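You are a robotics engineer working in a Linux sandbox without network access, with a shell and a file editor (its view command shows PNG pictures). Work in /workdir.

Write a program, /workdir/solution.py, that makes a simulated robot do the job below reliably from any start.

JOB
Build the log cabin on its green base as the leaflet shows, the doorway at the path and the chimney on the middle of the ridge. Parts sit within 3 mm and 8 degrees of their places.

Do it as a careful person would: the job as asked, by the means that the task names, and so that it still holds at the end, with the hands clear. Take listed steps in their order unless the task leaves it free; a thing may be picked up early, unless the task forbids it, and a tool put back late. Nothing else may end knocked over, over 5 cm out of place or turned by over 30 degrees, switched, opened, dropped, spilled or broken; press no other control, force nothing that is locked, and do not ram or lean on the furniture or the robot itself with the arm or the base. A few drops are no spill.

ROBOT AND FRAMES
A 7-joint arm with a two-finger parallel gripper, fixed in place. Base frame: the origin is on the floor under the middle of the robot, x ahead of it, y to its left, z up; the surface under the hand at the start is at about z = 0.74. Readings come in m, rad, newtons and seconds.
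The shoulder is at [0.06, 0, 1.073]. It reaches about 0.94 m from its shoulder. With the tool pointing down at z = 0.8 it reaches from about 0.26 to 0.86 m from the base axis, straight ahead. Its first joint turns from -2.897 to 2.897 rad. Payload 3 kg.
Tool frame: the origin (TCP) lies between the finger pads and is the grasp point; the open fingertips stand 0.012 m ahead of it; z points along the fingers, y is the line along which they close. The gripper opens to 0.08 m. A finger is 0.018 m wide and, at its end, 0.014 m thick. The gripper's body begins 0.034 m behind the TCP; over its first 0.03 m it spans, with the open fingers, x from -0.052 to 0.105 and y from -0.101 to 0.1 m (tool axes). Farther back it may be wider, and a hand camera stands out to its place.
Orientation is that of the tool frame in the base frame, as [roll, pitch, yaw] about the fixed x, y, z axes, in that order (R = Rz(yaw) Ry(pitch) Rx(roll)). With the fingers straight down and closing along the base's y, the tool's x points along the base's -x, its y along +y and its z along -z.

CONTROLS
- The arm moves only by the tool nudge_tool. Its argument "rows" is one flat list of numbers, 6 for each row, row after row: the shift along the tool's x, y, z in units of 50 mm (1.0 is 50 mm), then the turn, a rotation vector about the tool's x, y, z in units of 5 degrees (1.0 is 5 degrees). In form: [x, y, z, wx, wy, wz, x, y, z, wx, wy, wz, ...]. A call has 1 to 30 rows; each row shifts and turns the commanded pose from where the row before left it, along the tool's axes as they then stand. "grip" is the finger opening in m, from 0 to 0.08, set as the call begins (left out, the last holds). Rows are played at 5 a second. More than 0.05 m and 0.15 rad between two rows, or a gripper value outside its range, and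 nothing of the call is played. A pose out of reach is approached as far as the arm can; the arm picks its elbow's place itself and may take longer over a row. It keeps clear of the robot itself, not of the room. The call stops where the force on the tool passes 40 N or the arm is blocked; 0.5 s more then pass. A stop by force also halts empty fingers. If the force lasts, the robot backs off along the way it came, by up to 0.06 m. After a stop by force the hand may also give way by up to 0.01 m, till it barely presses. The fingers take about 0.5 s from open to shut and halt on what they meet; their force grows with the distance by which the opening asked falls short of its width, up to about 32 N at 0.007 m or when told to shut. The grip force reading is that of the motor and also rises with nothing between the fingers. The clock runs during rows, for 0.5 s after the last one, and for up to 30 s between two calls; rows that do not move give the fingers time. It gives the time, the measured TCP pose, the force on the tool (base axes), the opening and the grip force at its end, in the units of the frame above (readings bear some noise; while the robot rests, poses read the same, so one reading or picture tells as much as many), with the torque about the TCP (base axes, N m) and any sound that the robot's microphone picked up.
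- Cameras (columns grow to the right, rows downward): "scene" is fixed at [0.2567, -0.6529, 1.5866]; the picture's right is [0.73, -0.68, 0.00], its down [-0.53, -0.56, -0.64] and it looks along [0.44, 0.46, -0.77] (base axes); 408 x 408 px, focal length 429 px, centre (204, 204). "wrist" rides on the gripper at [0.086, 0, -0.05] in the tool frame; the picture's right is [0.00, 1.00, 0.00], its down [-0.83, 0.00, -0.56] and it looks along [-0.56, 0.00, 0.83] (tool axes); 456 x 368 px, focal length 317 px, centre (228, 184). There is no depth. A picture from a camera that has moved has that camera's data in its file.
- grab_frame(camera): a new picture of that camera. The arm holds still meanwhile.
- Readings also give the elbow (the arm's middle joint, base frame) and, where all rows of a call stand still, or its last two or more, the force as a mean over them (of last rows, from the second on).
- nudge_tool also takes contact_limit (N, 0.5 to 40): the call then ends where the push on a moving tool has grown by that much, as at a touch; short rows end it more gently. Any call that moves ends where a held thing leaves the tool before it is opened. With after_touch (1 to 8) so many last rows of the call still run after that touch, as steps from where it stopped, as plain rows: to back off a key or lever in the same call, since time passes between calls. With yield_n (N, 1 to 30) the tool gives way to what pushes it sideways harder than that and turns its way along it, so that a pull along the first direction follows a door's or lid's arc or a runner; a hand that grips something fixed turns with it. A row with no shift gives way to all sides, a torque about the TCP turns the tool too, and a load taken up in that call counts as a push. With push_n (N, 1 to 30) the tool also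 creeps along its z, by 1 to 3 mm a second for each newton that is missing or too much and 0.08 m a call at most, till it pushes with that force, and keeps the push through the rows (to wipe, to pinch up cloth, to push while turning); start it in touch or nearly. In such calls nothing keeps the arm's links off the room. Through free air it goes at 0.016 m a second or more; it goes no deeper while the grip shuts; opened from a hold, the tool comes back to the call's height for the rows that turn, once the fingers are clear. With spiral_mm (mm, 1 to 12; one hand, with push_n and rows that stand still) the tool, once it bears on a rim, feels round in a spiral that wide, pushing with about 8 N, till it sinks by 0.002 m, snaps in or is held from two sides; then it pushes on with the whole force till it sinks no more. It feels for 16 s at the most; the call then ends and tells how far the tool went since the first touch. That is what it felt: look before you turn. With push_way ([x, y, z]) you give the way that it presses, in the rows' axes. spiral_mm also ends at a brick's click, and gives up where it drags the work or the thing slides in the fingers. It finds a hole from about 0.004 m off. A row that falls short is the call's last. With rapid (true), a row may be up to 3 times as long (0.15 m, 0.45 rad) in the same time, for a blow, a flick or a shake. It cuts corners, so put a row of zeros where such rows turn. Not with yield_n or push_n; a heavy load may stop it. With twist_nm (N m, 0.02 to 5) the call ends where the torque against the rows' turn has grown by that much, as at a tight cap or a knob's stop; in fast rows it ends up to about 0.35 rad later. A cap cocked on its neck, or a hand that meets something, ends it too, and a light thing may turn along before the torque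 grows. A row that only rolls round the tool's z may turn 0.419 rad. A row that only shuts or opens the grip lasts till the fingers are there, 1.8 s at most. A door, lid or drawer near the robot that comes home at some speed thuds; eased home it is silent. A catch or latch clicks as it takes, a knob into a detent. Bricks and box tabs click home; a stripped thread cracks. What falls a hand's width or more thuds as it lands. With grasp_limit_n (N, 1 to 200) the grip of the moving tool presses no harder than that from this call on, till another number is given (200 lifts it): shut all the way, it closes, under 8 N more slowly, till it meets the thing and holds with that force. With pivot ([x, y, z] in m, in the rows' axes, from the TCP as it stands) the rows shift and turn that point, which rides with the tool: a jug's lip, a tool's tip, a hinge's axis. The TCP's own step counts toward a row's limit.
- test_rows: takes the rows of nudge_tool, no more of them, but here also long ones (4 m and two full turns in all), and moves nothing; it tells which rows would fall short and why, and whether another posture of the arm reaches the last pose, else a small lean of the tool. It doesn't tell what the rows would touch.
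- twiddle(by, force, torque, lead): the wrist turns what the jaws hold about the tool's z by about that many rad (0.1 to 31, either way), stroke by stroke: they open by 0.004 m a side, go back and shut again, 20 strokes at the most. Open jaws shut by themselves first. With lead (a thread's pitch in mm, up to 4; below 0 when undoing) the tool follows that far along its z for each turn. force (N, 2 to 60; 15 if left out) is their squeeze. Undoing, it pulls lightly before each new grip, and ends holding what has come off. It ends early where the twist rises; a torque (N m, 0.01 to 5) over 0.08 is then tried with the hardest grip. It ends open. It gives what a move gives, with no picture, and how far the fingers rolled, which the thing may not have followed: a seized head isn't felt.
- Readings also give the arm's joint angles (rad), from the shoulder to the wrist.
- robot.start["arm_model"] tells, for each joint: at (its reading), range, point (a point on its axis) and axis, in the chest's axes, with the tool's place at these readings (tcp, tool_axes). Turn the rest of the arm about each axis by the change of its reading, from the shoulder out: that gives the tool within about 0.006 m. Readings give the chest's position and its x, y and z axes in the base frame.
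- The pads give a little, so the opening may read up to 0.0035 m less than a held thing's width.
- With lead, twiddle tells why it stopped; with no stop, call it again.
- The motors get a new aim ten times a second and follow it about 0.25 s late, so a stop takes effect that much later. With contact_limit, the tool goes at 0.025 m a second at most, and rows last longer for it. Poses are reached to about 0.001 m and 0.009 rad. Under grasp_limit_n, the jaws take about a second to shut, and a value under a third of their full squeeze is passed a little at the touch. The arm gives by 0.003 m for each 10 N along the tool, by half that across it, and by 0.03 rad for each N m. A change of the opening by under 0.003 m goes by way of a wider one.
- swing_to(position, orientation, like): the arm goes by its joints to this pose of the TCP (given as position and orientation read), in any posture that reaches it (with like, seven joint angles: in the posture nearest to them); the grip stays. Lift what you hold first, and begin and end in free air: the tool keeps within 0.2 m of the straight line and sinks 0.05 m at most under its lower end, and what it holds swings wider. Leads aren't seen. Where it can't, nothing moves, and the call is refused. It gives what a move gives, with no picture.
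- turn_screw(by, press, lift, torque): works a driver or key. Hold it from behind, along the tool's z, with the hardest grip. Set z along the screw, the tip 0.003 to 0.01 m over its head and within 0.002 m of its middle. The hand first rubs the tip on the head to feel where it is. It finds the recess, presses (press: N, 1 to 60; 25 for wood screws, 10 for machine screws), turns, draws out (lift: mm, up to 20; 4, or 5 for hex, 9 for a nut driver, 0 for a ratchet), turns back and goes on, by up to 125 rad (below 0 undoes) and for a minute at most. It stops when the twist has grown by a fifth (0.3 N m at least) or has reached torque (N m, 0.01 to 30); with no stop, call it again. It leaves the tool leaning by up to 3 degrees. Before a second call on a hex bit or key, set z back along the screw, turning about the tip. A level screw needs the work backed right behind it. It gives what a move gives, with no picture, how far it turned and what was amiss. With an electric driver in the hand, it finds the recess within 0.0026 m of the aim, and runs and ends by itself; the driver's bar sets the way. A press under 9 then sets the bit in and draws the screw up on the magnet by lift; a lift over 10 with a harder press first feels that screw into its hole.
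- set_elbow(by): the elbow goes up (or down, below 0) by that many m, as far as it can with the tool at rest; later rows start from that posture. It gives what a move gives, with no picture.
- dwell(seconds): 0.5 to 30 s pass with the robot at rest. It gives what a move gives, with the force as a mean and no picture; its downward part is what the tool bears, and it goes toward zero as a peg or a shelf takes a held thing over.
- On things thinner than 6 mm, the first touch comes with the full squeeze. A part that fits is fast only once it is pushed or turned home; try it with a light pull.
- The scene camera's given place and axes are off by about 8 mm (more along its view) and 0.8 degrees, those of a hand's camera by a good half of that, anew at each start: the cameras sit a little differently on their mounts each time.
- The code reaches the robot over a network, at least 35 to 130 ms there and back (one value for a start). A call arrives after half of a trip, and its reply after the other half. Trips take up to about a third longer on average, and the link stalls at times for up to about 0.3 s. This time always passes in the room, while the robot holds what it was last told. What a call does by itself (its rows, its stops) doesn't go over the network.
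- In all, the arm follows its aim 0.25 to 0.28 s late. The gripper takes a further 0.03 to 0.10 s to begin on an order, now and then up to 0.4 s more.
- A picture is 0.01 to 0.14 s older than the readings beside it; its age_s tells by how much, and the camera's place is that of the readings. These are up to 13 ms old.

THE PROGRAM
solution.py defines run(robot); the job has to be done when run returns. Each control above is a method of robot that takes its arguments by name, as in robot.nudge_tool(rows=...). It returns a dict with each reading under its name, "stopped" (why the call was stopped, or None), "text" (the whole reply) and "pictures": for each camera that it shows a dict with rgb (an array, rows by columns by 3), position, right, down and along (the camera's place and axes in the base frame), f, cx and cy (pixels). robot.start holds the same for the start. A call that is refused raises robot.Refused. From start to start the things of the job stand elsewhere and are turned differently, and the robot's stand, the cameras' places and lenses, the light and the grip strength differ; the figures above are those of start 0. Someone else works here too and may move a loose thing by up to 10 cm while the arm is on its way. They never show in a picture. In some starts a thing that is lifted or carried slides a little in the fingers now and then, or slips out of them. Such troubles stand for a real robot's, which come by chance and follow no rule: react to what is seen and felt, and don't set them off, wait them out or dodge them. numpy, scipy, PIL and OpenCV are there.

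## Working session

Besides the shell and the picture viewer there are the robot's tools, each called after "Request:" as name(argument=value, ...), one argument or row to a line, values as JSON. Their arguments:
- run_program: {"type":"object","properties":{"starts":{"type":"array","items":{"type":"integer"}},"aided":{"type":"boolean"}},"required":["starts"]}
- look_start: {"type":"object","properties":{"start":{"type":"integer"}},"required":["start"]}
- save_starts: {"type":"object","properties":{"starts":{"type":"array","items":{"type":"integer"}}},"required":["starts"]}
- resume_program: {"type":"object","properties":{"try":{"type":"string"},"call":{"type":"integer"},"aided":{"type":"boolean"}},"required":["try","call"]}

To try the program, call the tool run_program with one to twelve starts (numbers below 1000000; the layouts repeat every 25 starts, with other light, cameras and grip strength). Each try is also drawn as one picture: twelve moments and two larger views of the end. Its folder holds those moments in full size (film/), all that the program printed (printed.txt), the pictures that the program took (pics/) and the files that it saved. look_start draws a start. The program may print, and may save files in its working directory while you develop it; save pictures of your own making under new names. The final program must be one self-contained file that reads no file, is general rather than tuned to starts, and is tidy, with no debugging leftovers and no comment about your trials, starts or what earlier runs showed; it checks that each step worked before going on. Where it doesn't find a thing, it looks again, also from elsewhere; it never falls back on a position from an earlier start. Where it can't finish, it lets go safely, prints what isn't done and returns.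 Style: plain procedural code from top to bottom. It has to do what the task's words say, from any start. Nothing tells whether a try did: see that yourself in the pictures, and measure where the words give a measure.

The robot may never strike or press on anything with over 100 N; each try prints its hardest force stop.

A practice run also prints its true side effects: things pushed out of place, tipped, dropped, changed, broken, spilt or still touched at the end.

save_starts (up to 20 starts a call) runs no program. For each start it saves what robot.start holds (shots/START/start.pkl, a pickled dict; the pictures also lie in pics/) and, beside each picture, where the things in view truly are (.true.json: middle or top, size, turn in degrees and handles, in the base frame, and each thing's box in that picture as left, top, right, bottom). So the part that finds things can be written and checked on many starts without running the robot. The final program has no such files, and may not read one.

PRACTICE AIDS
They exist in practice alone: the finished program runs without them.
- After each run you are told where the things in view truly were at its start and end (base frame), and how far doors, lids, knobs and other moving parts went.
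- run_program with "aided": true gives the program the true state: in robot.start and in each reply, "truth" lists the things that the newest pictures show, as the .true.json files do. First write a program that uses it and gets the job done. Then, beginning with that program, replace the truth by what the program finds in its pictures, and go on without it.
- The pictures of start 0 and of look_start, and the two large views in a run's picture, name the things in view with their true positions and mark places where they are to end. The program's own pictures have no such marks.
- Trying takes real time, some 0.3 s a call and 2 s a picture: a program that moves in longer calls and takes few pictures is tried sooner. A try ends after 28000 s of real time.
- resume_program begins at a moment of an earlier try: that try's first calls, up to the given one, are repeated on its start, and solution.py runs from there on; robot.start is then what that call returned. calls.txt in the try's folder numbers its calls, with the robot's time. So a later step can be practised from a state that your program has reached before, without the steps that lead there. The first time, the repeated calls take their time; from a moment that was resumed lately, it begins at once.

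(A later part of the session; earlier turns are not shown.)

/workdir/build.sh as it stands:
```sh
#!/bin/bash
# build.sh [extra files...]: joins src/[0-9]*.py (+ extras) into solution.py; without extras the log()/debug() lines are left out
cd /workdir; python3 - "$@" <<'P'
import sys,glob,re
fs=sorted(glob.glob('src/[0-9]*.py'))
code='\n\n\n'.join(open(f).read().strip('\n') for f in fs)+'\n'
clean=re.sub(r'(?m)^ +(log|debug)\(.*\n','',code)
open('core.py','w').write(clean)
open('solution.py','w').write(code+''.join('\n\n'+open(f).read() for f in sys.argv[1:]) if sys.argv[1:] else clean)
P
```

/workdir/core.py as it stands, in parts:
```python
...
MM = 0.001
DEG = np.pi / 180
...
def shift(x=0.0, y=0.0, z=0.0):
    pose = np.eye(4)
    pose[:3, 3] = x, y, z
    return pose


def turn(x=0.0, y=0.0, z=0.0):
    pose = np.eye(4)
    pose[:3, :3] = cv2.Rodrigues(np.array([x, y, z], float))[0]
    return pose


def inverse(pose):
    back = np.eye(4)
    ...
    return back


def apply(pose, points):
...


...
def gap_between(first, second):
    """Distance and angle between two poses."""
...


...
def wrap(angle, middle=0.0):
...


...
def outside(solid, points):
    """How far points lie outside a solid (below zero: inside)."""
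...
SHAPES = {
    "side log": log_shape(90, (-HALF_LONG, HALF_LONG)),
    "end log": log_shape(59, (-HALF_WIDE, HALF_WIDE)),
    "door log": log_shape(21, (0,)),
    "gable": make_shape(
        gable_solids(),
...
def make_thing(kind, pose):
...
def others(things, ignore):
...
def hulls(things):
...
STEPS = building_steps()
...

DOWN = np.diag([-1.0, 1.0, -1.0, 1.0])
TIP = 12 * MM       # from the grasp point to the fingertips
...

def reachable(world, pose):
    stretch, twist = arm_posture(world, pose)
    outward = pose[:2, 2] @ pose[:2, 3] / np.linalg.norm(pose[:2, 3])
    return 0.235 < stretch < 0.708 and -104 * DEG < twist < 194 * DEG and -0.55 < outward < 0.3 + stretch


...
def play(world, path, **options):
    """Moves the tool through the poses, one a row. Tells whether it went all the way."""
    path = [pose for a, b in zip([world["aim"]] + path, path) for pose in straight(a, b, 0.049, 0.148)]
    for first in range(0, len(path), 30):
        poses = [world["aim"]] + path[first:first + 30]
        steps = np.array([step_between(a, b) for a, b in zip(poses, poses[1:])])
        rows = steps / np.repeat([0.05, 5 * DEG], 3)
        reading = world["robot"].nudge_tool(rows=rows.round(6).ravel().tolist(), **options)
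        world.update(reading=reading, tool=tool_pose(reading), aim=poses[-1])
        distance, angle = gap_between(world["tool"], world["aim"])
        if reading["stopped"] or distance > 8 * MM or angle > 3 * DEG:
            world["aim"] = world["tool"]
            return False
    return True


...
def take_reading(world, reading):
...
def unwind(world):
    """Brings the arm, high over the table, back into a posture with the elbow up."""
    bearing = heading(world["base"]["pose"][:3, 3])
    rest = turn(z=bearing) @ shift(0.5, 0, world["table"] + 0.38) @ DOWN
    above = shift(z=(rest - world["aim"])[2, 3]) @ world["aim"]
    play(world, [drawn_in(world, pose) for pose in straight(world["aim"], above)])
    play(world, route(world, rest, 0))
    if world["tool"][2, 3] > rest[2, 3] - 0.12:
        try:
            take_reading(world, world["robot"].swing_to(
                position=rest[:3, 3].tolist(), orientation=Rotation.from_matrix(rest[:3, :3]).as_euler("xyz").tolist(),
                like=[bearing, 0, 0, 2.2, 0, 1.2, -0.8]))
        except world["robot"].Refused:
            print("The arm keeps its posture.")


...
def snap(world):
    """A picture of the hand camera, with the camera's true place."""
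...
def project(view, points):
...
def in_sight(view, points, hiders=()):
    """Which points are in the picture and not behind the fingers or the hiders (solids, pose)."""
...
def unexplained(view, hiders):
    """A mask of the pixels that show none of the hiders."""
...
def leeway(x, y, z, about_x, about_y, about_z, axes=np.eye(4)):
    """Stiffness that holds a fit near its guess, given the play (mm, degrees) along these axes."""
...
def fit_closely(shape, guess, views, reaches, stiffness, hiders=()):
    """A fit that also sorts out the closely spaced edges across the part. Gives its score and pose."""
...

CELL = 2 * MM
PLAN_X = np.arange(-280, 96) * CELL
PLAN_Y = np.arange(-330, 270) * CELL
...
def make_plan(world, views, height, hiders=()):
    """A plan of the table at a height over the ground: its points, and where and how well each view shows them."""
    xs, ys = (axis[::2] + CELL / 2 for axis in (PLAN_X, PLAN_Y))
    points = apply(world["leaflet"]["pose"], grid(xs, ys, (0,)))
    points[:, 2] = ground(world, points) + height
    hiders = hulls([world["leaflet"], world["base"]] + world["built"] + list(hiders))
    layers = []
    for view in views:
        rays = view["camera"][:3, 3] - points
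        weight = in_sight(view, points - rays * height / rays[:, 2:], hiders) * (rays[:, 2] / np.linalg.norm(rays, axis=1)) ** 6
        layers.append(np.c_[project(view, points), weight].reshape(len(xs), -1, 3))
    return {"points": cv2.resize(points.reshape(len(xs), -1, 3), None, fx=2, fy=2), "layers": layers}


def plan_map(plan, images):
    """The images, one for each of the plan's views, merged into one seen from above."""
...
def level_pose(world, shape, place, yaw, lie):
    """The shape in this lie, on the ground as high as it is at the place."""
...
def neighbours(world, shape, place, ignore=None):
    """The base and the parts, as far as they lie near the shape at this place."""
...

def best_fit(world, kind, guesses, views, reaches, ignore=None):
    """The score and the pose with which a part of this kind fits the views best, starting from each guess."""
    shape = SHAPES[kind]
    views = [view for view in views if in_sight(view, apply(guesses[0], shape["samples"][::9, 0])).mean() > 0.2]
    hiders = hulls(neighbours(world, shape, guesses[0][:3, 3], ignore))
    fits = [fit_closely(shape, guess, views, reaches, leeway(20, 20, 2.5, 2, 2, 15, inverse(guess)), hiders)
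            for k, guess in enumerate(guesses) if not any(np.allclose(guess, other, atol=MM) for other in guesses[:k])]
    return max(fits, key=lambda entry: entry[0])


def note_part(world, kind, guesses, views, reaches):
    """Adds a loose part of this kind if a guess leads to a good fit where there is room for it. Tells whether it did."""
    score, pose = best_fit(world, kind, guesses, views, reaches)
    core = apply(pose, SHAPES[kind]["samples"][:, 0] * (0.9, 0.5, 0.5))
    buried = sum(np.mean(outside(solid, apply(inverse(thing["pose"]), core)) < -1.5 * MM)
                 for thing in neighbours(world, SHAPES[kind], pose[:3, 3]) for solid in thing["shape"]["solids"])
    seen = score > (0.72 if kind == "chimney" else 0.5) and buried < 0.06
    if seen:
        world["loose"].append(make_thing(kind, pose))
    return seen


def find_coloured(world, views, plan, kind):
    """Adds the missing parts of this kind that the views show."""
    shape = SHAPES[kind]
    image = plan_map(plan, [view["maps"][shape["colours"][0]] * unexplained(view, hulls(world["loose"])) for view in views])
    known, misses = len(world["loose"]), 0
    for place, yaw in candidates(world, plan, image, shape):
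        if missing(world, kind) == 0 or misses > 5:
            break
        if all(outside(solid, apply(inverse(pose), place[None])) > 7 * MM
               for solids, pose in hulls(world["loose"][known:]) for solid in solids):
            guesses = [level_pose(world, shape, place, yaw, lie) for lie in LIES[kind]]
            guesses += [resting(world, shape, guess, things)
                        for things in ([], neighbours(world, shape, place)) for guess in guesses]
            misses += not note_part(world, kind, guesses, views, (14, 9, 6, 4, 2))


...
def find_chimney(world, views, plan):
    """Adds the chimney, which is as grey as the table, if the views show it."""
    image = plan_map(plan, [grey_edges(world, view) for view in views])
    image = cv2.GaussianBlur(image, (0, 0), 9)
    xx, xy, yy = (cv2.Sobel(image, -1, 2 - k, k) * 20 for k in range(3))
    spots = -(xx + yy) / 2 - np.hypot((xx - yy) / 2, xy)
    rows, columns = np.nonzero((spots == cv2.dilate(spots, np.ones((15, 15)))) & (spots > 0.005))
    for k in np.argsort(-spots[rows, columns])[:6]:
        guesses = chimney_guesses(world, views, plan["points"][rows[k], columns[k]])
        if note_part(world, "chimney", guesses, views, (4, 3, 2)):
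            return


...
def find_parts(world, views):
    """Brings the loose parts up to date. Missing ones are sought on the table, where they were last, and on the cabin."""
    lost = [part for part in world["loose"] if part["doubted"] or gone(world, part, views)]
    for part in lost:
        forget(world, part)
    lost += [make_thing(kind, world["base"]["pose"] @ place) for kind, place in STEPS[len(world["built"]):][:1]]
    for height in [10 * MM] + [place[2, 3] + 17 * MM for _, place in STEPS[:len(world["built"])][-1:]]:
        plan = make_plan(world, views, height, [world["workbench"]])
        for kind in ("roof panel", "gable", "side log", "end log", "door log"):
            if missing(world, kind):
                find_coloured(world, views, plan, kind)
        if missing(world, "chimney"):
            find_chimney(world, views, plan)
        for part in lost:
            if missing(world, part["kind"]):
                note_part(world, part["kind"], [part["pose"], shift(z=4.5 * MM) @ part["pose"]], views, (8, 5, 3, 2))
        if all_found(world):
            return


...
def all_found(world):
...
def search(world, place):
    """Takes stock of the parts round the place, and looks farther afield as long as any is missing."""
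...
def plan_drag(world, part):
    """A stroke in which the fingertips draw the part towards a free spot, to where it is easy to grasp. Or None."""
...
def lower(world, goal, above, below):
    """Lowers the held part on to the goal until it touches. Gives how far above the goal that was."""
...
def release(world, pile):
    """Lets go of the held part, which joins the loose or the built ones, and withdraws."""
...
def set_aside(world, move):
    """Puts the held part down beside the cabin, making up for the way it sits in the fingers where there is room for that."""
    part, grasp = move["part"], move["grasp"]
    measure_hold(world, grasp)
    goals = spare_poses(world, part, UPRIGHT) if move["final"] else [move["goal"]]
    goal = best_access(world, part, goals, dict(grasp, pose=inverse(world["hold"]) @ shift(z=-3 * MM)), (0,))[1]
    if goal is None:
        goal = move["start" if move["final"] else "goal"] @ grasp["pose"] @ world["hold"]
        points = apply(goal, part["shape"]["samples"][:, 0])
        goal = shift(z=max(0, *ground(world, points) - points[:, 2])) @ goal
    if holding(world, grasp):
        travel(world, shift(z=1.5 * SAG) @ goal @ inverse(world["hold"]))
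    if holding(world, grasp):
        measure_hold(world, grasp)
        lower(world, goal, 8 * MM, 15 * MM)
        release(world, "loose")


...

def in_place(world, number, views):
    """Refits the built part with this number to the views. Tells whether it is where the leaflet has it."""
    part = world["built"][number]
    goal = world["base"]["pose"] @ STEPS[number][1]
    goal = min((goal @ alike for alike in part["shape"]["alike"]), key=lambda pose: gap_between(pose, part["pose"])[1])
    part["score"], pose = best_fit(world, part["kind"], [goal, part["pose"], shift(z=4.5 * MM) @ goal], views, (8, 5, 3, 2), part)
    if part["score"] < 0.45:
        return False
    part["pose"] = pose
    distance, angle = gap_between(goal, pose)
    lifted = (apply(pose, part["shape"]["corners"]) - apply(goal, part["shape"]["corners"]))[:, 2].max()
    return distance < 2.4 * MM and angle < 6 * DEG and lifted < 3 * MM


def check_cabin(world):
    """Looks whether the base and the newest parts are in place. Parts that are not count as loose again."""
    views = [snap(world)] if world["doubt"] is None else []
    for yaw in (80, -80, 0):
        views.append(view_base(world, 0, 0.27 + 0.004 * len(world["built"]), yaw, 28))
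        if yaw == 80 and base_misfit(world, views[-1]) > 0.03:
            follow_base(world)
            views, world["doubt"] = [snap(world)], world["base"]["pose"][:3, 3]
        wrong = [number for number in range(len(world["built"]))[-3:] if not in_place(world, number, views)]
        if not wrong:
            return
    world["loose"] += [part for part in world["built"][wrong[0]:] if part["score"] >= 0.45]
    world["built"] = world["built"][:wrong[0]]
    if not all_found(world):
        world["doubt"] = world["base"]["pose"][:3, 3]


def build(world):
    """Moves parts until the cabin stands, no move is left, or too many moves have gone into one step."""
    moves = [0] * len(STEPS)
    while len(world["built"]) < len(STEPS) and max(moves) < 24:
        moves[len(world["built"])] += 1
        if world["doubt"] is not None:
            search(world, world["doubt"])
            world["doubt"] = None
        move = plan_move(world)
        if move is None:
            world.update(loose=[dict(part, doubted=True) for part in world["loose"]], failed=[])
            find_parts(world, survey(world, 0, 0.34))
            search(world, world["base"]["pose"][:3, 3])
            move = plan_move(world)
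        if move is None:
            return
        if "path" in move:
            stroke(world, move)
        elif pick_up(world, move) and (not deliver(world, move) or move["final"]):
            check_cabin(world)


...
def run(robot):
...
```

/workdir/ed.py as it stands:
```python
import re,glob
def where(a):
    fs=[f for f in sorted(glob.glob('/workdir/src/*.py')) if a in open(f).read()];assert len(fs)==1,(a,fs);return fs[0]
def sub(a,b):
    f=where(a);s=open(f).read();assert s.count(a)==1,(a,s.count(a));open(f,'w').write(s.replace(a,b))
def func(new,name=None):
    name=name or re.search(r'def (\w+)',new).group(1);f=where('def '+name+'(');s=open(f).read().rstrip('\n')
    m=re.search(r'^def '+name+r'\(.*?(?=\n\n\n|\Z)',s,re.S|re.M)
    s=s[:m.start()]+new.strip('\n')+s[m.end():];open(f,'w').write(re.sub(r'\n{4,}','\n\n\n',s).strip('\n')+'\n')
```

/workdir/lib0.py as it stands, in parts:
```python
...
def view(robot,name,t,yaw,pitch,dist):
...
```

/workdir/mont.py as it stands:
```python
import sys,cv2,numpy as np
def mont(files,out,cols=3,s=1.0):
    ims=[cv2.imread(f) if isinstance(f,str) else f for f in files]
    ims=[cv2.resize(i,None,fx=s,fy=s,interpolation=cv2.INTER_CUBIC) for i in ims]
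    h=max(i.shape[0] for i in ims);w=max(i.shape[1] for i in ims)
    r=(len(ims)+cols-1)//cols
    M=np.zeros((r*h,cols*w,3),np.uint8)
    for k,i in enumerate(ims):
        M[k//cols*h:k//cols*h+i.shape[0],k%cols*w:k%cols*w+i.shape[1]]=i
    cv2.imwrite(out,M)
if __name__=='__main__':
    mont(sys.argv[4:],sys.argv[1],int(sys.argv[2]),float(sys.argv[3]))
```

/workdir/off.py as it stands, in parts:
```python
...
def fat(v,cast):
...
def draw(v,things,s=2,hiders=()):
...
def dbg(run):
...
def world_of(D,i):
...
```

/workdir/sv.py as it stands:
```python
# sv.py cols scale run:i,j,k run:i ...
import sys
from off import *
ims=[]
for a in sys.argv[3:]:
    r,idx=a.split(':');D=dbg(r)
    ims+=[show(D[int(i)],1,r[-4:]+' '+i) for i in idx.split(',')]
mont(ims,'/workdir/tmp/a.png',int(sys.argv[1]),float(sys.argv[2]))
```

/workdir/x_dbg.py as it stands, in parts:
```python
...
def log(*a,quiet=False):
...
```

```bash
cd /workdir && grep -v "nudge_tool$\|grab_frame$\|set_elbow$" runs/037_start50/calls.txt | head; grep -A22 "^12 side log t" runs/037_start50/log.txt | grep -B3 -A12 "95 hold" | cut -c1-150 | grep -v "miss\|elbow"; ./lg.sh 037_start54 | cut -c1-250 | tail -5 | head -4; python3 sv.py 4 1 037_start58:92,93,101 037_start60:40,41,47 037_start50:95 037_start57:87
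```

```text
510 1043.9 s swing_to
524 1073.8 s swing_to
   94 close [0.9 -0. -0.8 -0.9 -0.1 0.1] 0.82
~   width 0.0139 [0.2, 0.3, 1.2] [0.17 0.46] [0.87 0.86]
   aside 0.0139
   95 hold [-0.5 0.7 -0.7 -0.1 -0.2 -0.1] 0.35
~   SHORT [0.2 0.8 -0.1 1.7 0.9 1.1 0.8] [670.9 172.3 804.9] 
   96 hold [2.4 0.1 -3.8 0. -5.3 -0.] 0.72
   seat [0.3 1.2 5.4 -0. -0. -0.2] [-0.5, -0.1, 0.5] 0.0139 es on the row's line, as far along as the tool got
~   DROPPED 814.3 [681.8 140.5 804.6] 0.0228
~   SHORT [0.3 0.5 -0.1 1.6 0.1 1.3 -0.] [664.6 136.9 953.5] 
   97 search
~   SHORT [0.3 0.4 -0. 1.8 -0.3 1.1 -1.2] [681.9 119.3 972.7] 
   98 search
~   gone side log [699.3 42.6 772.] 0.8
   seen side log [654.1 227. 758.2] 0.8
12 side log t 823.3 from [654.1 227. 758.2] [-0. -0.04 1.] grasp [-20. 0. 6.] [0. 0. -1.] 34 [0. -0. 1.] True
~   SHORT [0.2 0.6 0.1 1.9 -0.1 0.6 -1.5] [655.8 208.8 816.2] 
14g t1002 (403,276): c119=92 c120=88 h121=93 S10.3 R5.3 R3.2 R0.8 k122=88
15g t1044 (419,-450) up0.0,-1.0*: c123=86 c124=82 aside h125=89 h126=85 S1.1 ?127 ?128 seen gable [485.2 -326. 758.2] 0.88
15g t1089 (485,-326) up0.0,0.9*: c129=90 stroke [0.7 -0.4 -1.1] [-0.3, 0.0, -1.3] ?130 ?131 seen gable [461.5 -326.1 762.1] 0.9
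Traceback (most recent call last): File "solution.py", line 1853, in run try: _run(robot) ~~~~^^^^^^^ File "solution.py", line 1810, in run build(world) ~~~~~^^^^^^^ File "solution.py", line 1774, in build move = plan_move(world) File "solution.py", 
```

View /workdir/tmp/a.png

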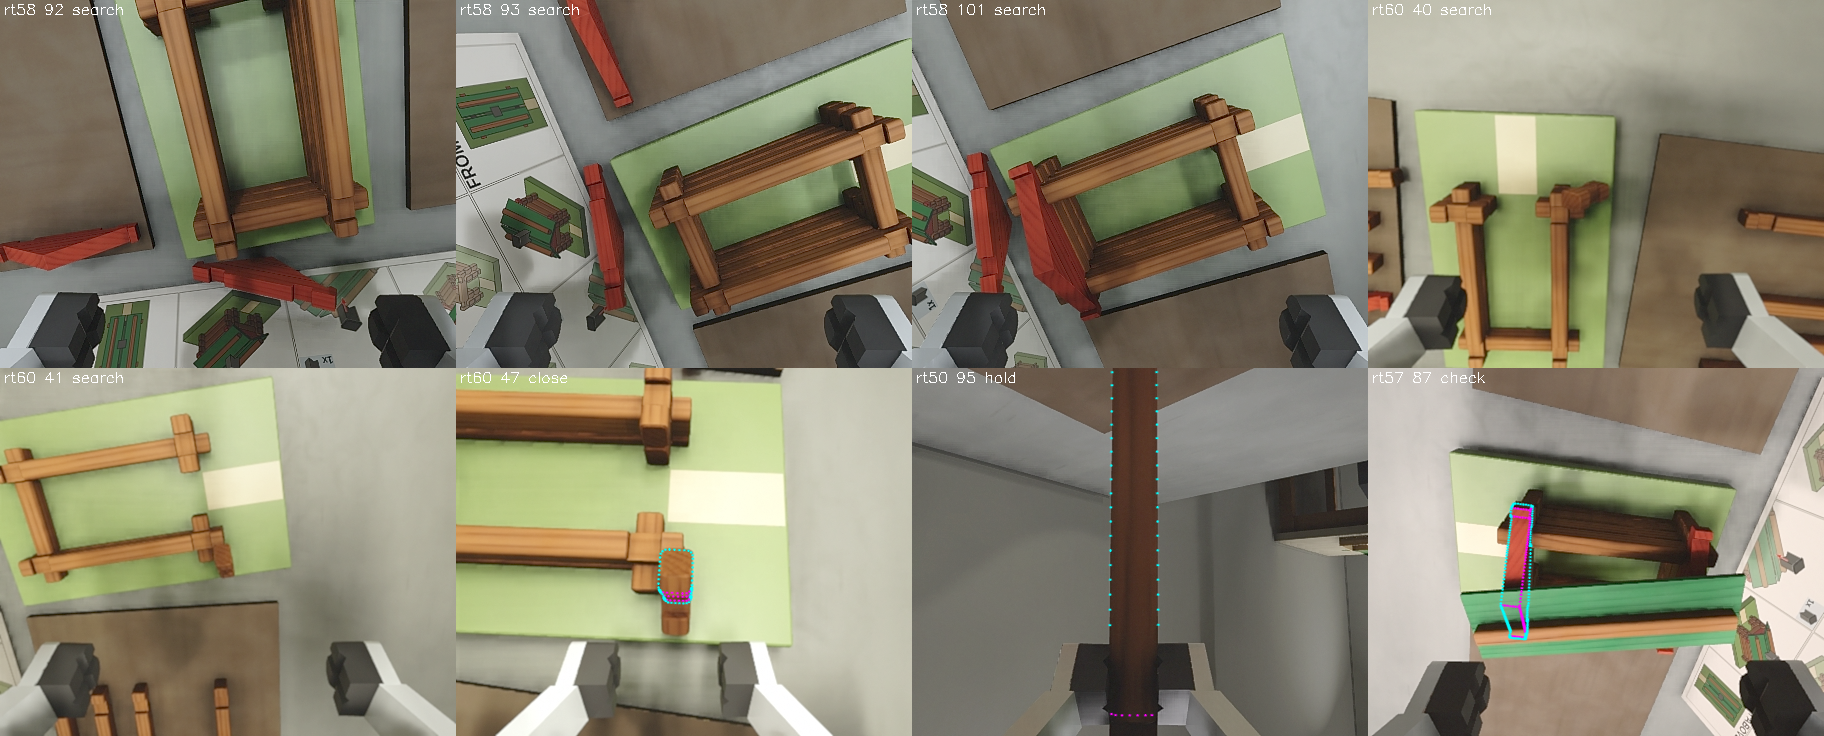

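```bash
cd /workdir && grep -B9 -A1 "seat.* 38.5" runs/037_start57/log.txt | cut -c1-170; grep -B3 "seat.* 20.8" runs/037_start57/log.txt | cut -c1-170; cat runs/03[037]_*/log.txt | grep -A5 "aside 0" | grep " seat" | awk '{print $4}' | sort -n | tr '\n' ' '; python3 sv.py 3 1 037_start57:100,144,145
```

```text
18 chimney t 1541.1 from [501.5 -252.4 765.3] [0.05 1. 0.05] grasp [-0. -1.9 16.3] [0. 0.64 -0.77] 47 [0. 0. 1.] False
~   SHORT [-1.1 0.5 0.2 2.2 0.9 0.9 0.5] [471.7 -297.3 801.4] 
   141 close [0.1 1.4 -0.5 -1. -0.7 -3.1] 0.83
   142 close [0.5 0.7 0.3 -0.2 -0.3 0.] 0.83
~   width 0.0267 [0.1, -0.5, 0.4] [0.25 -0.49] [0.19 -0.56]
   aside 0.0267
   143 hold [-0.7 0.4 -0.6 0.3 0.1 -0.1] 0.8
~   SHORT [-0.8 0.5 0.2 2.5 0.1 -0.6 -0.2] [533.6 -288.7 826.1] 
   144 hold [0.2 -0.4 0.4 0. 0. -0.] 0.74
   seat [0.5 0.9 38.5 -0.6 -0.1 0.] [0.4, -0.6, -0.4] 0.0267 free
~   DROPPED 1573.8 [505.9 -274.6 865.4] 0.0356
   99 hold [0.8 -0.2 -1.6 -0. 0.7 -0.] 0.29
~   SHORT [-0.3 0.6 -0.2 1.9 -0.6 0.8 -1.] [588.5 -306.3 809.7] 
   100 hold [1. -0. -1.3 -0.1 0.7 -0.3] 0.81
   seat [1.2 -0.3 20.8 -0.1 0.1 0.3] [0.5, -0.1, -0.8] 0.0138 es on the row's line, as far along as the tool got
-4.3 -4.2 -2.2 -2. -2. -1.5 -1.3 -1. -1. -0.91 -0.82 -0.8 -0.8 -0.7 -0.7 -0.66 -0.6 -0.5 -0.47 -0.44 -0.42 -0.4 -0.4 -0.35 -0.35 -0.28 -0.27 -0.23 -0.23 -0.2 -0.2 -0.18 -0.15 -0.14 -0.1 -0.09 -0.08 -0.08 -0.07 -0.05 -0. 0.04 0.1 0.1 0.1 0.1 0.14 0.15 0.16 0.18 0.21 0.25 0.29 0.3 0.3 0.31 0.32 0.32 0.32 0.33 0.34 0.35 0.35 0.36 0.36 0.37 0.4 0.4 0.4 0.4 0.47 0.5 0.5 0.62 0.76 0.85 0.86 0.89 0.95 1. 1.1 1.1 1.1 1.1 1.3 1.4 1.5 2.7 5.4 9.5 20.8 23.5 38.5 77. 
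```

View /workdir/tmp/a.png

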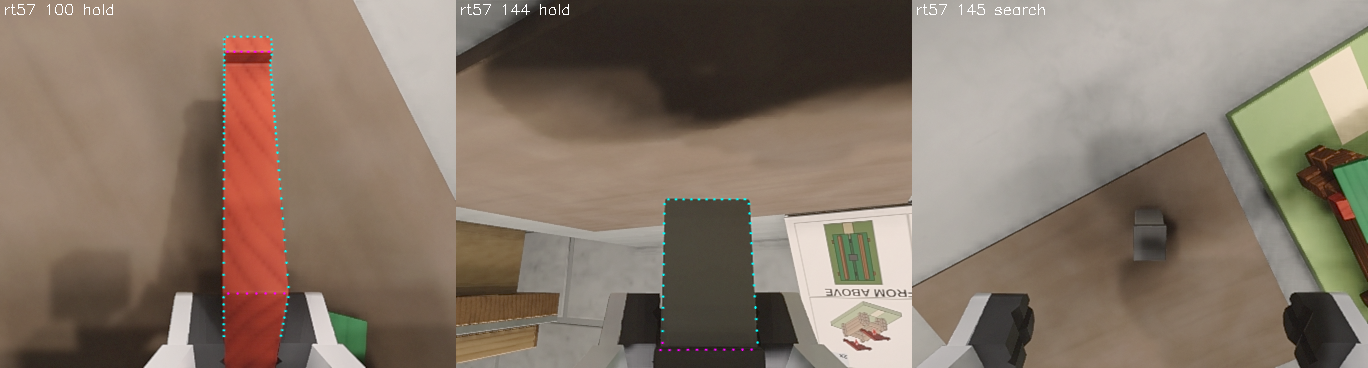

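```bash
cd /workdir && grep -n "arm_posture" src/*.py fake.py tmp/t7.py | cut -c1-140; grep -n "^LIES" -B3 -A9 src/10_kit.py; grep -n "def viewpoint" -A18 src/30_see.py | cut -d- -f2-; cat tmp/t7.py | head -40
```

```text
src/20_arm.py:44:def arm_posture(world, pose):
src/20_arm.py:54:    stretch, twist = arm_posture(world, pose)
src/20_arm.py:134:        stretch = arm_posture(world, pose)[0]
src/60_plan.py:101:            stretch, twist = arm_posture(world, pose @ grasp["pose"])
220-
221-# The ways in which a part may lie, the upright one first.
222-UPRIGHT, ON_SIDE, ON_END, OVERTURNED = np.eye(4), turn(x=np.pi / 2), turn(y=np.pi / 2), turn(x=np.pi)
223:LIES = {
224-    "side log": [UPRIGHT, ON_SIDE],
225-    "end log": [UPRIGHT, ON_SIDE],
226-    "door log": [UPRIGHT, ON_SIDE, ON_END],
227-    "gable": [turn(x=angle * DEG) for angle in (0, 35, -35, 60, -60, 90, -90)],
228-    "roof panel": [turn(x=angle * DEG) for angle in (0, 145, -145, 180)],
229-    "chimney": [UPRIGHT, OVERTURNED, turn(x=88 * DEG), turn(y=88 * DEG)],
230-}
231-
232-
100:def viewpoint(world, target, distance, yaw, tilt):
    """The free tool pose nearest to one from which the camera looks at the target as asked."""
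    lens = world["lens"]
    slant = np.arccos(lens[2, 2])
    choices = grid(np.arange(-180, 180, 15) * DEG, np.arange(4, 62, 6) * DEG, (1, 1.25, 1.6, 2.2))
    costs = abs(choices[:, 0]) / (30 * DEG) + abs(choices[:, 1] - tilt) / (15 * DEG) + 4 * choices[:, 2]
    for swing, lean, farther in choices[np.argsort(costs)]:
        pose = turn(z=yaw + swing) @ turn(y=slant - lean) @ DOWN
        pose = shift(*target - apply(pose @ lens, (0, 0, distance * farther))) @ pose
        if reachable(world, pose) and clearance(world, apply(pose, hand_points(world, WIDE_OPEN))) > 25 * MM:
            return pose
    return None


def look(world, target, distance, yaw, tilt):
    """A picture of the target, looking along yaw and tilted from straight down."""
    pose = viewpoint(world, target, distance, yaw, tilt)
    if pose is not None:
        travel(world, pose, grip=WIDE_OPEN)
import sys; sys.path.insert(0,'/workdir');sys.path.insert(0,'/workdir/tmp')
from pv import *
def prep(w,p):
    n=max(i for i,(k,_) in enumerate(STEPS) if k==p['kind'])
    w['built']=[make_thing(k,w['base']['pose']@pl) for k,pl in STEPS[:n]]
    for k in LIES:
        while missing(w,k)<0: forget(w,[q for q in w['loose'] if q['kind']==k and q is not p][0])
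    w['failed']=[];p['moves']=0
def chain(w,p,name):
    ex=[];p0=p['pose']
    for it in range(7):
        t=time.time();m=plan_move(w);t=round(time.time()-t,1)
        if m is None: print(name,'NONE',t);break
        q=m['part']
        if 'path' in m:
            way=(m['path'][-1]-m['path'][0])[:3,3]
            print(name,q['kind'],'raise' if m['opening'] else 'drag',(way/MM).round(),round(lean(m['path'][0])/DEG),(inverse(q['pose'])@m['path'][0])[0,3].round(3),t)
            if m['opening']: q['pose']=shift(*q['pose'][:3,3]+way*.6)@turn(z=heading(q['pose'][:3,0]))
            else: q['pose']=min(drag_ways(w,q),key=lambda e:np.linalg.norm(e[1]-way)*10+np.linalg.norm(e[0]-m['path'][0][:3,3]))[2]
            for _ in range(4): q['pose']=resting(w,q['shape'],q['pose'],[w['leaflet']])
        else:
            g=m['grasp']['pose'];print(name,q['kind'],'grasp',(g[:3,3]/MM).round(),g[:3,2],round(lean(m['start']@g)/DEG),round(lean(m['goal']@g)/DEG),m['goal'][2,:3],m['final'],t)
            if m['final']: break
            q['pose']=m['goal'];q['moves']+=1
            if q["kind"]!="gable" and q["pose"][2,2]>-.3:
                for _ in range(6): q['pose']=resting(w,q['shape'],q['pose'])
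        ex.append(apply(q['pose'],q['shape']['corners']))
    p['pose']=p0
    return planview(w,p,extra=ex)
if __name__=='__main__':
    print({k:len(v) for k,v in GRASPS.items()})
    H=pickle.load(open('/workdir/tmp/hard.pkl','rb'));ims=[]
    for k,(w,p) in H.items():
        prep(w,p);ims.append(chain(w,p,k))
    w,p=H[24]
    for a in (180,):
        p['pose']=resting(w,p['shape'],w['leaflet']['pose']@shift(-.15,-.25,.03)@turn(z=.5)@turn(x=a*DEG));prep(w,p);chain(w,p,a)
    mont(ims,'/workdir/tmp/a.png',2,.8)
```

```bash
cd /workdir && python3 - <<'E'
from ed import *
func('''def arm_posture(world, pose):
    """Distance from shoulder to wrist, the hand's turn away from the arm's plane, and its bend down from the forearm."""
    along = pose[:3, 2]
    arm = pose[:3, 3] - HAND_LENGTH * along - world["shoulder"]
    out = arm - (arm @ along) * along
    wrist = arm - WRIST_OFFSET * out / np.linalg.norm(out)
    stretch = np.linalg.norm(wrist)
    corner = np.arccos(min((stretch ** 2 + FOREARM ** 2 - UPPER_ARM ** 2) / (2 * stretch * FOREARM), 1))
    bend = np.arcsin(wrist[2] / stretch) - corner - 12 * DEG + np.arccos(outward_lean(pose))
    return stretch, wrap(np.arctan2(-out @ pose[:3, 1], -out @ pose[:3, 0]), 45 * DEG), bend
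''')
sub('''def arm_posture(''','''def outward_lean(pose):
    return pose[:2, 2] @ pose[:2, 3] / np.linalg.norm(pose[:2, 3])


def arm_posture(''')
func('''def reachable(world, pose):
    stretch, twist, bend = arm_posture(world, pose)
    return 0.235 < stretch < 0.708 and -104 * DEG < twist < 194 * DEG and bend > -0.45 and outward_lean(pose) > -0.55
''')
sub('''stretch, twist = arm_posture(world, pose @ grasp["pose"])''','''stretch, twist, _ = arm_posture(world, pose @ grasp["pose"])''')
sub('''DOWN = np.diag(''','''UPPER_ARM, FOREARM, WRIST_OFFSET, HAND_LENGTH = 0.327, 0.393, 0.088, 0.207
DOWN = np.diag(''')
sub('''        try:
            take_reading(world, world["robot"].swing_to(''','''        try:
            take_reading(world, world["robot"].set_elbow(by=0.2))
            take_reading(world, world["robot"].swing_to(''')
sub('''        if reading["stopped"] or distance > 8 * MM''','''        log("   FORCE", reading["clock"], reading["stopped"], reading["wrist_force"], world["tool"][:3, 3] / MM) if reading["stopped"] and "changed by" not in reading["stopped"] and "left" not in reading["stopped"] else 0
        if reading["stopped"] or distance > 8 * MM''')
sub('''        lower(world, goal, 8 * MM, 15 * MM)
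        release(world, "loose")''','''        if lower(world, goal, 8 * MM, 15 * MM) < 25 * MM:
            release(world, "loose")''')
func('''def buried(shape, pose, things):
    """The share of the shape's edges that lie inside the things."""
    points, _, normals_a, normals_b = shape["samples"][::2].transpose(1, 0, 2)
    points = apply(pose, points - 2 * MM * (normals_a + normals_b))
    return sum(np.mean(outside(solid, apply(inverse(thing["pose"]), points)) < -MM)
               for thing in things for solid in thing["shape"]["solids"])


def best_fit(world, kind, guesses, views, reaches, ignore=None):
    """The score and the pose with which a part of this kind fits the views best, starting from each guess."""
    shape = SHAPES[kind]
    views = [view for view in views if in_sight(view, apply(guesses[0], shape["samples"][::9, 0])).mean() > 0.2]
    around = neighbours(world, shape, guesses[0][:3, 3], ignore)
    fits = [fit_closely(shape, guess, views, reaches, leeway(20, 20, 2.5, 2, 2, 15, inverse(guess)), hulls(around))
            for k, guess in enumerate(guesses) if not any(np.allclose(guess, other, atol=MM) for other in guesses[:k])]
    return max(((score - 2 * buried(shape, pose, around), pose) for score, pose in fits), key=lambda entry: entry[0])
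''','best_fit')
func('''def note_part(world, kind, score, pose):
    """Adds a loose part if its fit is good enough. Tells whether it did."""
    seen = score > (0.72 if kind == "chimney" else 0.5)
    log("   seen" if seen else "   miss", kind, pose[:3, 3] / MM, round(score, 2), quiet=score < 0.4 or seen and score > 0.65 and not world["built"])
    if seen:
        world["loose"].append(make_thing(kind, pose))
    return seen


def leaning_fit(world, kind, rough, yaw, views):
    """The best fit near the rough pose for a part that may lean on something at any angle."""
    shape, place = SHAPES[kind], rough[:3, 3]
    views = sorted(views, key=lambda view: np.linalg.norm(project(view, place[None]) - view["centre"]))[:3]
    lies = [turn(y=pitch * DEG) @ turn(x=roll * DEG) for pitch in (0, 15, -15, 30, -30, 50, -50)
            for roll in range(0, 180 if "log" in kind else 360, 30) if abs(pitch) * shape["radius"] < 3.5]
    pose = best_fit(world, kind, [rough] + [level_pose(world, shape, place, yaw, lie) for lie in lies], views, FAR_REACH)[1]
    for _ in range(2):
        nearby = [shift(z=rise * MM) @ pose @ turn(*np.array(tilt) * DEG)
                  for rise in (0, 6, -6) for tilt in ((0, 0), (15, 0), (-15, 0), (0, 7), (0, -7))]
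        score, pose = best_fit(world, kind, nearby, views, FAR_REACH[1:])
    return score, pose
''','note_part')
sub('''            misses += not note_part(world, kind, guesses, views, (14, 9, 6, 4, 2))
''','''            fits = [best_fit(world, kind, guesses, views, FAR_REACH)]
            if 0.3 < fits[0][0] < 0.65 and misses < 2:
                fits.append(leaning_fit(world, kind, fits[0][1], yaw, views))
                log("   leaning", kind, round(fits[0][0], 2), round(fits[1][0], 2), fits[1][1][2, :3])
            misses += not note_part(world, kind, *max(fits, key=lambda entry: entry[0]))
''')
sub('''note_part(world, "chimney", guesses, views, (4, 3, 2)):''','''note_part(world, "chimney", *best_fit(world, "chimney", guesses, views, (4, 3, 2))):''')
sub('''                note_part(world, part["kind"], [part["pose"], shift(z=4.5 * MM) @ part["pose"]], views, (8, 5, 3, 2))''','''                guesses = [part["pose"], shift(z=4.5 * MM) @ part["pose"]]
                note_part(world, part["kind"], *best_fit(world, part["kind"], guesses, views, (8, 5, 3, 2)))''')
sub('''CELL = 2 * MM
''','''FAR_REACH = (14, 9, 6, 4, 2)    # how far (px) edges are sought in each round of a fit from a rough guess
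CELL = 2 * MM
''')
sub('''            views, world["doubt"] = [snap(world)], world["base"]["pose"][:3, 3]
''','''            views, world["doubt"] = [snap(world)], world["base"]["pose"][:3, 3]
        clear_doubt(world)
''')
sub('''        if world["doubt"] is not None:
            search(world, world["doubt"])
            world["doubt"] = None
''','''        clear_doubt(world)
''')
sub('''def in_place(''','''def clear_doubt(world):
    """Searches the place where something may have changed, if there is one."""
    if world["doubt"] is not None:
        search(world, world["doubt"])
        world["doubt"] = None


def in_place(''')
E
./build.sh x_dbg.py
cat > tmp/t11.py <<'E'
import sys;sys.path.insert(0,'/workdir')
from off import *
import core
B=[make_thing('base',np.eye(4))]+[make_thing(k,p) for k,p in STEPS]
print([round(buried(t['shape'],shift(1*MM,1*MM,-1.5*MM)@t['pose'],others(B,t)),3).item() for t in B[1:]])
np0=core.note_part
def note(w,k,s,p): print('   ',k,round(s,2),p[:3,3]/MM,p[2,:3]);return np0(w,k,s,p)
core.note_part=note
ims=[]
for a in sys.argv[1:]:
    r,i=a.split(':');I=list(map(int,i.split(',')))
    D=dbg(r);w=world_of(D,I[0]);vs=[fat(D[i]['view'],w['cast']) for i in I];old=list(w['loose']);t=time.time();print(a)
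    find_parts(w,vs);print('  ',round(time.time()-t),all_found(w))
    new=[p for p in w['loose'] if not any(p is q for q in old)]
    ims+=[draw(v,new,1) for v in vs[:2]]
mont(ims,'/workdir/tmp/a.png',4,1)
E
python3 tmp/t11.py 037_start58:92,93 037_start60:40,41 037_start57:104,105 037_start52:118,119
```

```text
[0.0, 0.0, 0.0, 0.0, 0.0, 0.0, 0.0, 0.0, 0.0, 0.0, 0.0, 0.0, 0.0, 0.0, 0.0, 0.0, 0.0, 0.0, 0.018]
037_start58:92,93
    gable 0.91 [ 791.94 -104.98  760.78] [ 0.45  0.01 -0.89]
   13 True
037_start60:40,41
    door log 0.79 [400.13 503.98 785.72] [-0.82 -0.02  0.57]
   5 True
037_start57:104,105
    roof panel 0.19 [ 671.67 -201.23  771.13] [ 0.1  -0.38 -0.92]
    roof panel 0.19 [ 661.35 -209.56  770.26] [0.09 0.17 0.98]
    roof panel 0.38 [ 626.99 -210.74  809.67] [0.43 0.05 0.9 ]
    roof panel 0.18 [ 689.43 -233.9   760.77] [ 0.    0.01 -1.  ]
    roof panel 0.05 [628.38 -87.3  874.68] [-0.03 -0.05  1.  ]
    roof panel 0.27 [ 636.49 -205.8   809.31] [0.4  0.1  0.91]
    roof panel 0.16 [ 633.75 -205.09  812.12] [0.38 0.11 0.92]
    roof panel 0.27 [ 627.09 -211.2   808.29] [0.38 0.09 0.92]
    roof panel 0.4 [ 662.2  -185.54  819.58] [0.42 0.01 0.91]
    roof panel 0.07 [ 620.28 -181.58  826.26] [ 0.36  0.37 -0.85]
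    roof panel 0.23 [ 638.44 -160.42  836.89] [ 0.42 -0.56 -0.71]
    roof panel 0.05 [628.38 -87.3  874.68] [-0.03 -0.05  1.  ]
   19 False
037_start52:118,119
    roof panel 0.92 [574.83 -89.35 773.39] [-0.01  0.51  0.86]
   20 True
```

View /workdir/tmp/a.png

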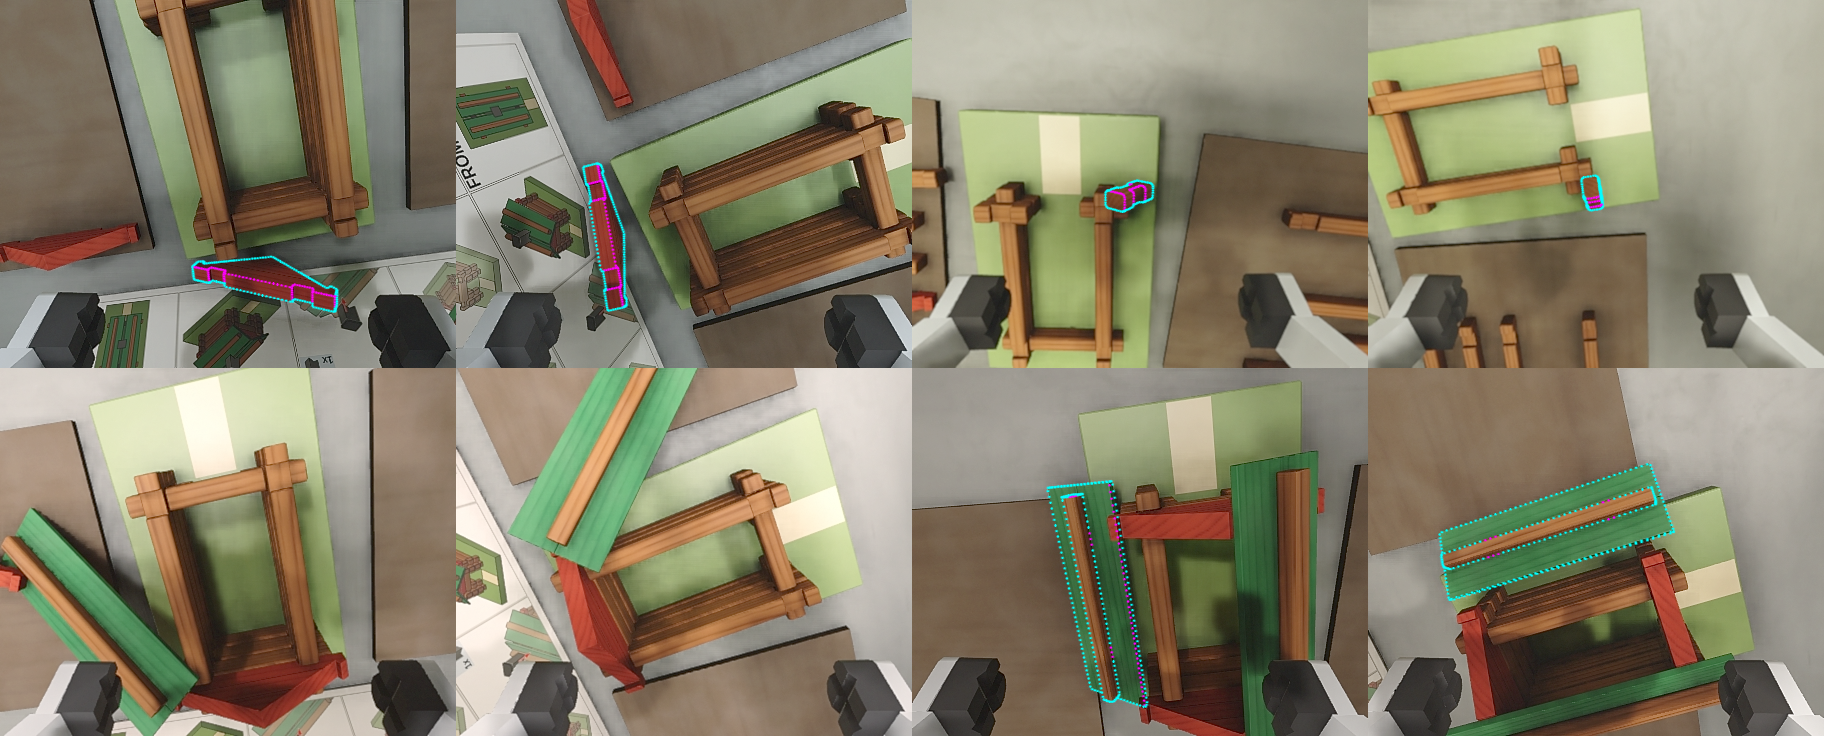

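```bash
cd /workdir && python3 - <<'E'
from ed import *
sub('''            if 0.3 < fits[0][0] < 0.65 and misses < 2:
''','''            if 0.3 + 0.02 * misses < fits[0][0] < 0.65:
''')
sub('''        nearby = [shift(z=rise * MM) @ pose @ turn(*np.array(tilt) * DEG)
                  for rise in (0, 6, -6) for tilt in ((0, 0), (15, 0), (-15, 0), (0, 7), (0, -7))]
''','''        nearby = [shift(z=rise * MM) @ pose @ turn(*np.array(tilt) * DEG)
                  for rise in (0, 6, -6) for tilt in ((0, 0), (15, 0), (-15, 0), (0, 7), (0, -7))]
        nearby += [pose @ shift(share * shape["radius"]) for share in (0.15, -0.15, 0.3, -0.3)]
''')
E
./build.sh x_dbg.py; python3 tmp/t11.py 037_start57:104,105 037_start57:89,90 037_start54:84,85; sed -i "s/;p\['moves'\]=0//; s/;q\['moves'\]+=1//" tmp/t7.py; timeout 550 python3 tmp/t7.py | cut -c1-150
```

```text
[0.0, 0.0, 0.0, 0.0, 0.0, 0.0, 0.0, 0.0, 0.0, 0.0, 0.0, 0.0, 0.0, 0.0, 0.0, 0.0, 0.0, 0.0, 0.018]
037_start57:104,105
    roof panel 0.19 [ 671.67 -201.23  771.13] [ 0.1  -0.38 -0.92]
    roof panel 0.19 [ 661.35 -209.56  770.26] [0.09 0.17 0.98]
    roof panel 0.84 [ 635.64 -213.75  800.16] [ 0.44 -0.    0.9 ]
   17 True
037_start57:89,90
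    roof panel 0.17 [ 578.39 -100.91  839.04] [ 0.07  0.37 -0.93]
    roof panel 0.15 [661.6  -82.49 868.98] [ 0.29 -0.52 -0.8 ]
    roof panel 0.1 [680.33 -61.97 858.44] [ 0.14 -0.36  0.92]
    gable 0.48 [551.77 -92.74 845.36] [-0.01 -0.    1.  ]
    roof panel 0.18 [614.4  -90.24 850.22] [ 0.2  -0.17  0.97]
    roof panel 0.18 [581.51 -99.91 843.75] [-0.01  0.32 -0.95]
    roof panel 0.15 [662.22 -76.63 865.66] [ 0.17 -0.21 -0.96]
    roof panel 0.1 [ 615.2  -103.49  858.3 ] [ 0.22 -0.28 -0.93]
    roof panel 0.16 [610.89 -55.41 851.78] [ 0.01 -0.3   0.95]
    roof panel 0.12 [570.47 -72.76 844.42] [ 0.15 -0.52 -0.84]
    gable 0.48 [551.77 -92.74 845.36] [-0.01 -0.    1.  ]
   27 False
037_start54:84,85
    roof panel 0.79 [637.11 -50.79 853.46] [ 0.   -0.5   0.87]
    side log 0.0 [635.   -44.81 822.79] [ 0. -0.  1.]
    side log 0.0 [635.   -44.81 822.79] [ 0. -0.  1.]
   16 False
{'side log': 1197, 'end log': 1322, 'door log': 719, 'gable': 497, 'roof panel': 219, 'chimney': 228}
2 gable drag [-21. -77.   0.] 20 0.027 7.5Traceback (most recent call last):
  File "/workdir/tmp/t7.py", line 34, in <module>
    prep(w,p);ims.append(chain(w,p,k))
                         ~~~~~^^^^^^^
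  File "/workdir/tmp/t7.py", line 20, in chain
    for _ in range(4): q['pose']=resting(w,q['shape'],q['pose'],[w['leaflet']])
                                 ~~~~~~~^^^^^^^^^^^^^^^^^^^^^^^^^^^^^^^^^^^^^^^
  File "/workdir/core.py", line 936, in resting
    points = apply(pose, shape["samples"][:, 0])
  File "/workdir/core.py", line 39, in apply
    return np.asarray(points) @ pose[:3, :3].T + pose[:3, 3]
                                ~~~~^^^^^^^^
IndexError: too many indices for array: array is 1-dimensional, but 2 were indexed
```

```bash
cd /workdir && python3 - <<'E'
from ed import *
sub('''        weight = in_sight(view, points - rays * height / rays[:, 2:], hiders) * (rays[:, 2] / np.linalg.norm(rays, axis=1)) ** 6
''','''        beyond = points - rays * min(height, 10 * MM) / rays[:, 2:]
        weight = in_sight(view, beyond, hiders) * (rays[:, 2] / np.linalg.norm(rays, axis=1)) ** 6
''')
sub('''    shape = SHAPES[kind]
    image = plan_map(plan, [view["maps"][shape["colours"][0]] * unexplained(view, hulls(world["loose"])) for view in views])
''','''    shape, colour = SHAPES[kind], SHAPES[kind]["colours"][0]
    alike = hulls(world["loose"] + [part for part in world["built"] if part["shape"]["colours"][0] == colour])
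    image = plan_map(plan, [view["maps"][colour] * unexplained(view, alike) for view in views])
''')
E
./build.sh x_dbg.py; python3 tmp/t11.py 037_start57:89,90; sed -i "s/e\[1\]-way/e[2]-way/; s/e\[0\]-m\['path'\]\[0\]\[:3,3\]))\[2\]/e[1]-m['path'][0][:3,3]))[3]/" tmp/t7.py; timeout 550 python3 tmp/t7.py | cut -c1-150
```

```text
[0.0, 0.0, 0.0, 0.0, 0.0, 0.0, 0.0, 0.0, 0.0, 0.0, 0.0, 0.0, 0.0, 0.0, 0.0, 0.0, 0.0, 0.0, 0.018]
037_start57:89,90
    roof panel 0.17 [ 578.39 -100.91  839.04] [ 0.07  0.37 -0.93]
    roof panel 0.15 [661.6  -82.49 868.98] [ 0.29 -0.52 -0.8 ]
    roof panel 0.1 [680.33 -61.97 858.44] [ 0.14 -0.36  0.92]
    gable 0.48 [551.77 -92.74 845.36] [-0.01 -0.    1.  ]
    roof panel 0.18 [614.4  -90.24 850.22] [ 0.2  -0.17  0.97]
    roof panel 0.16 [587.95 -98.17 840.63] [ 0.13  0.37 -0.92]
    roof panel 0.16 [630.48 -85.87 857.99] [ 0.23 -0.16  0.96]
    roof panel 0.16 [610.92 -55.4  851.73] [ 0.01 -0.3   0.95]
    roof panel 0.17 [ 625.59 -125.21  859.26] [0.2  0.25 0.95]
    roof panel 0.17 [649.84 -44.44 851.86] [ 0.05 -0.31  0.95]
    gable 0.48 [551.75 -92.86 844.94] [0. 0. 1.]
    gable 0.48 [551.77 -92.74 845.36] [-0.01 -0.    1.  ]
   22 False
```

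```bash
cd /workdir && python3 - <<'E'
from ed import *
sub('''            fits = [best_fit(world, kind, guesses, views, FAR_REACH)]''','''            fits = [best_fit(world, kind, guesses + [shift(*place) @ turn(z=yaw)], views, FAR_REACH)]''')
E
./build.sh x_dbg.py; python3 tmp/t11.py 037_start57:89,90 | tail -4
cat > tmp/t12.py <<'E'
import sys;sys.path.insert(0,'/workdir')
from off import *
import cProfile,pstats
D=dbg('033_start66');w=world_of(D,78);d=D[78]
part=min(w['loose'],key=lambda t:gap_between(t['pose'],d['part']['pose'])[0])
cProfile.run('plan_drag(w,part)','/tmp/p');pstats.Stats('/tmp/p').sort_stats('cumtime').print_stats(12)
E
python3 tmp/t12.py | grep core.py | cut -c1-110
```

```text
    gable 0.48 [551.77 -92.74 845.36] [-0.01 -0.    1.  ]
    roof panel 0.85 [622.81 -89.29 872.23] [0.01 0.02 1.  ]
    gable 0.81 [551.73 -92.69 845.18] [-0.01 -0.01  1.  ]
   12 True
      650    0.859    0.001  103.836    0.160 /workdir/core.py:1382(<genexpr>)
  1550119    0.446    0.000  102.740    0.000 /workdir/core.py:1383(<genexpr>)
   775061    0.476    0.000  102.295    0.000 /workdir/core.py:1241(taking)
   775061    9.356    0.000  101.819    0.000 /workdir/core.py:1228(best_access)
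   878323    4.041    0.000   52.740    0.000 /workdir/core.py:1219(hand_fits)
  1574492   19.858    0.000   39.462    0.000 /workdir/core.py:318(arm_posture)
  1861910    0.566    0.000   26.571    0.000 /workdir/core.py:1222(<genexpr>)
   985266    0.703    0.000   26.052    0.000 /workdir/core.py:330(reachable)
  3100244    4.465    0.000   15.952    0.000 /workdir/core.py:1139(lean)
```

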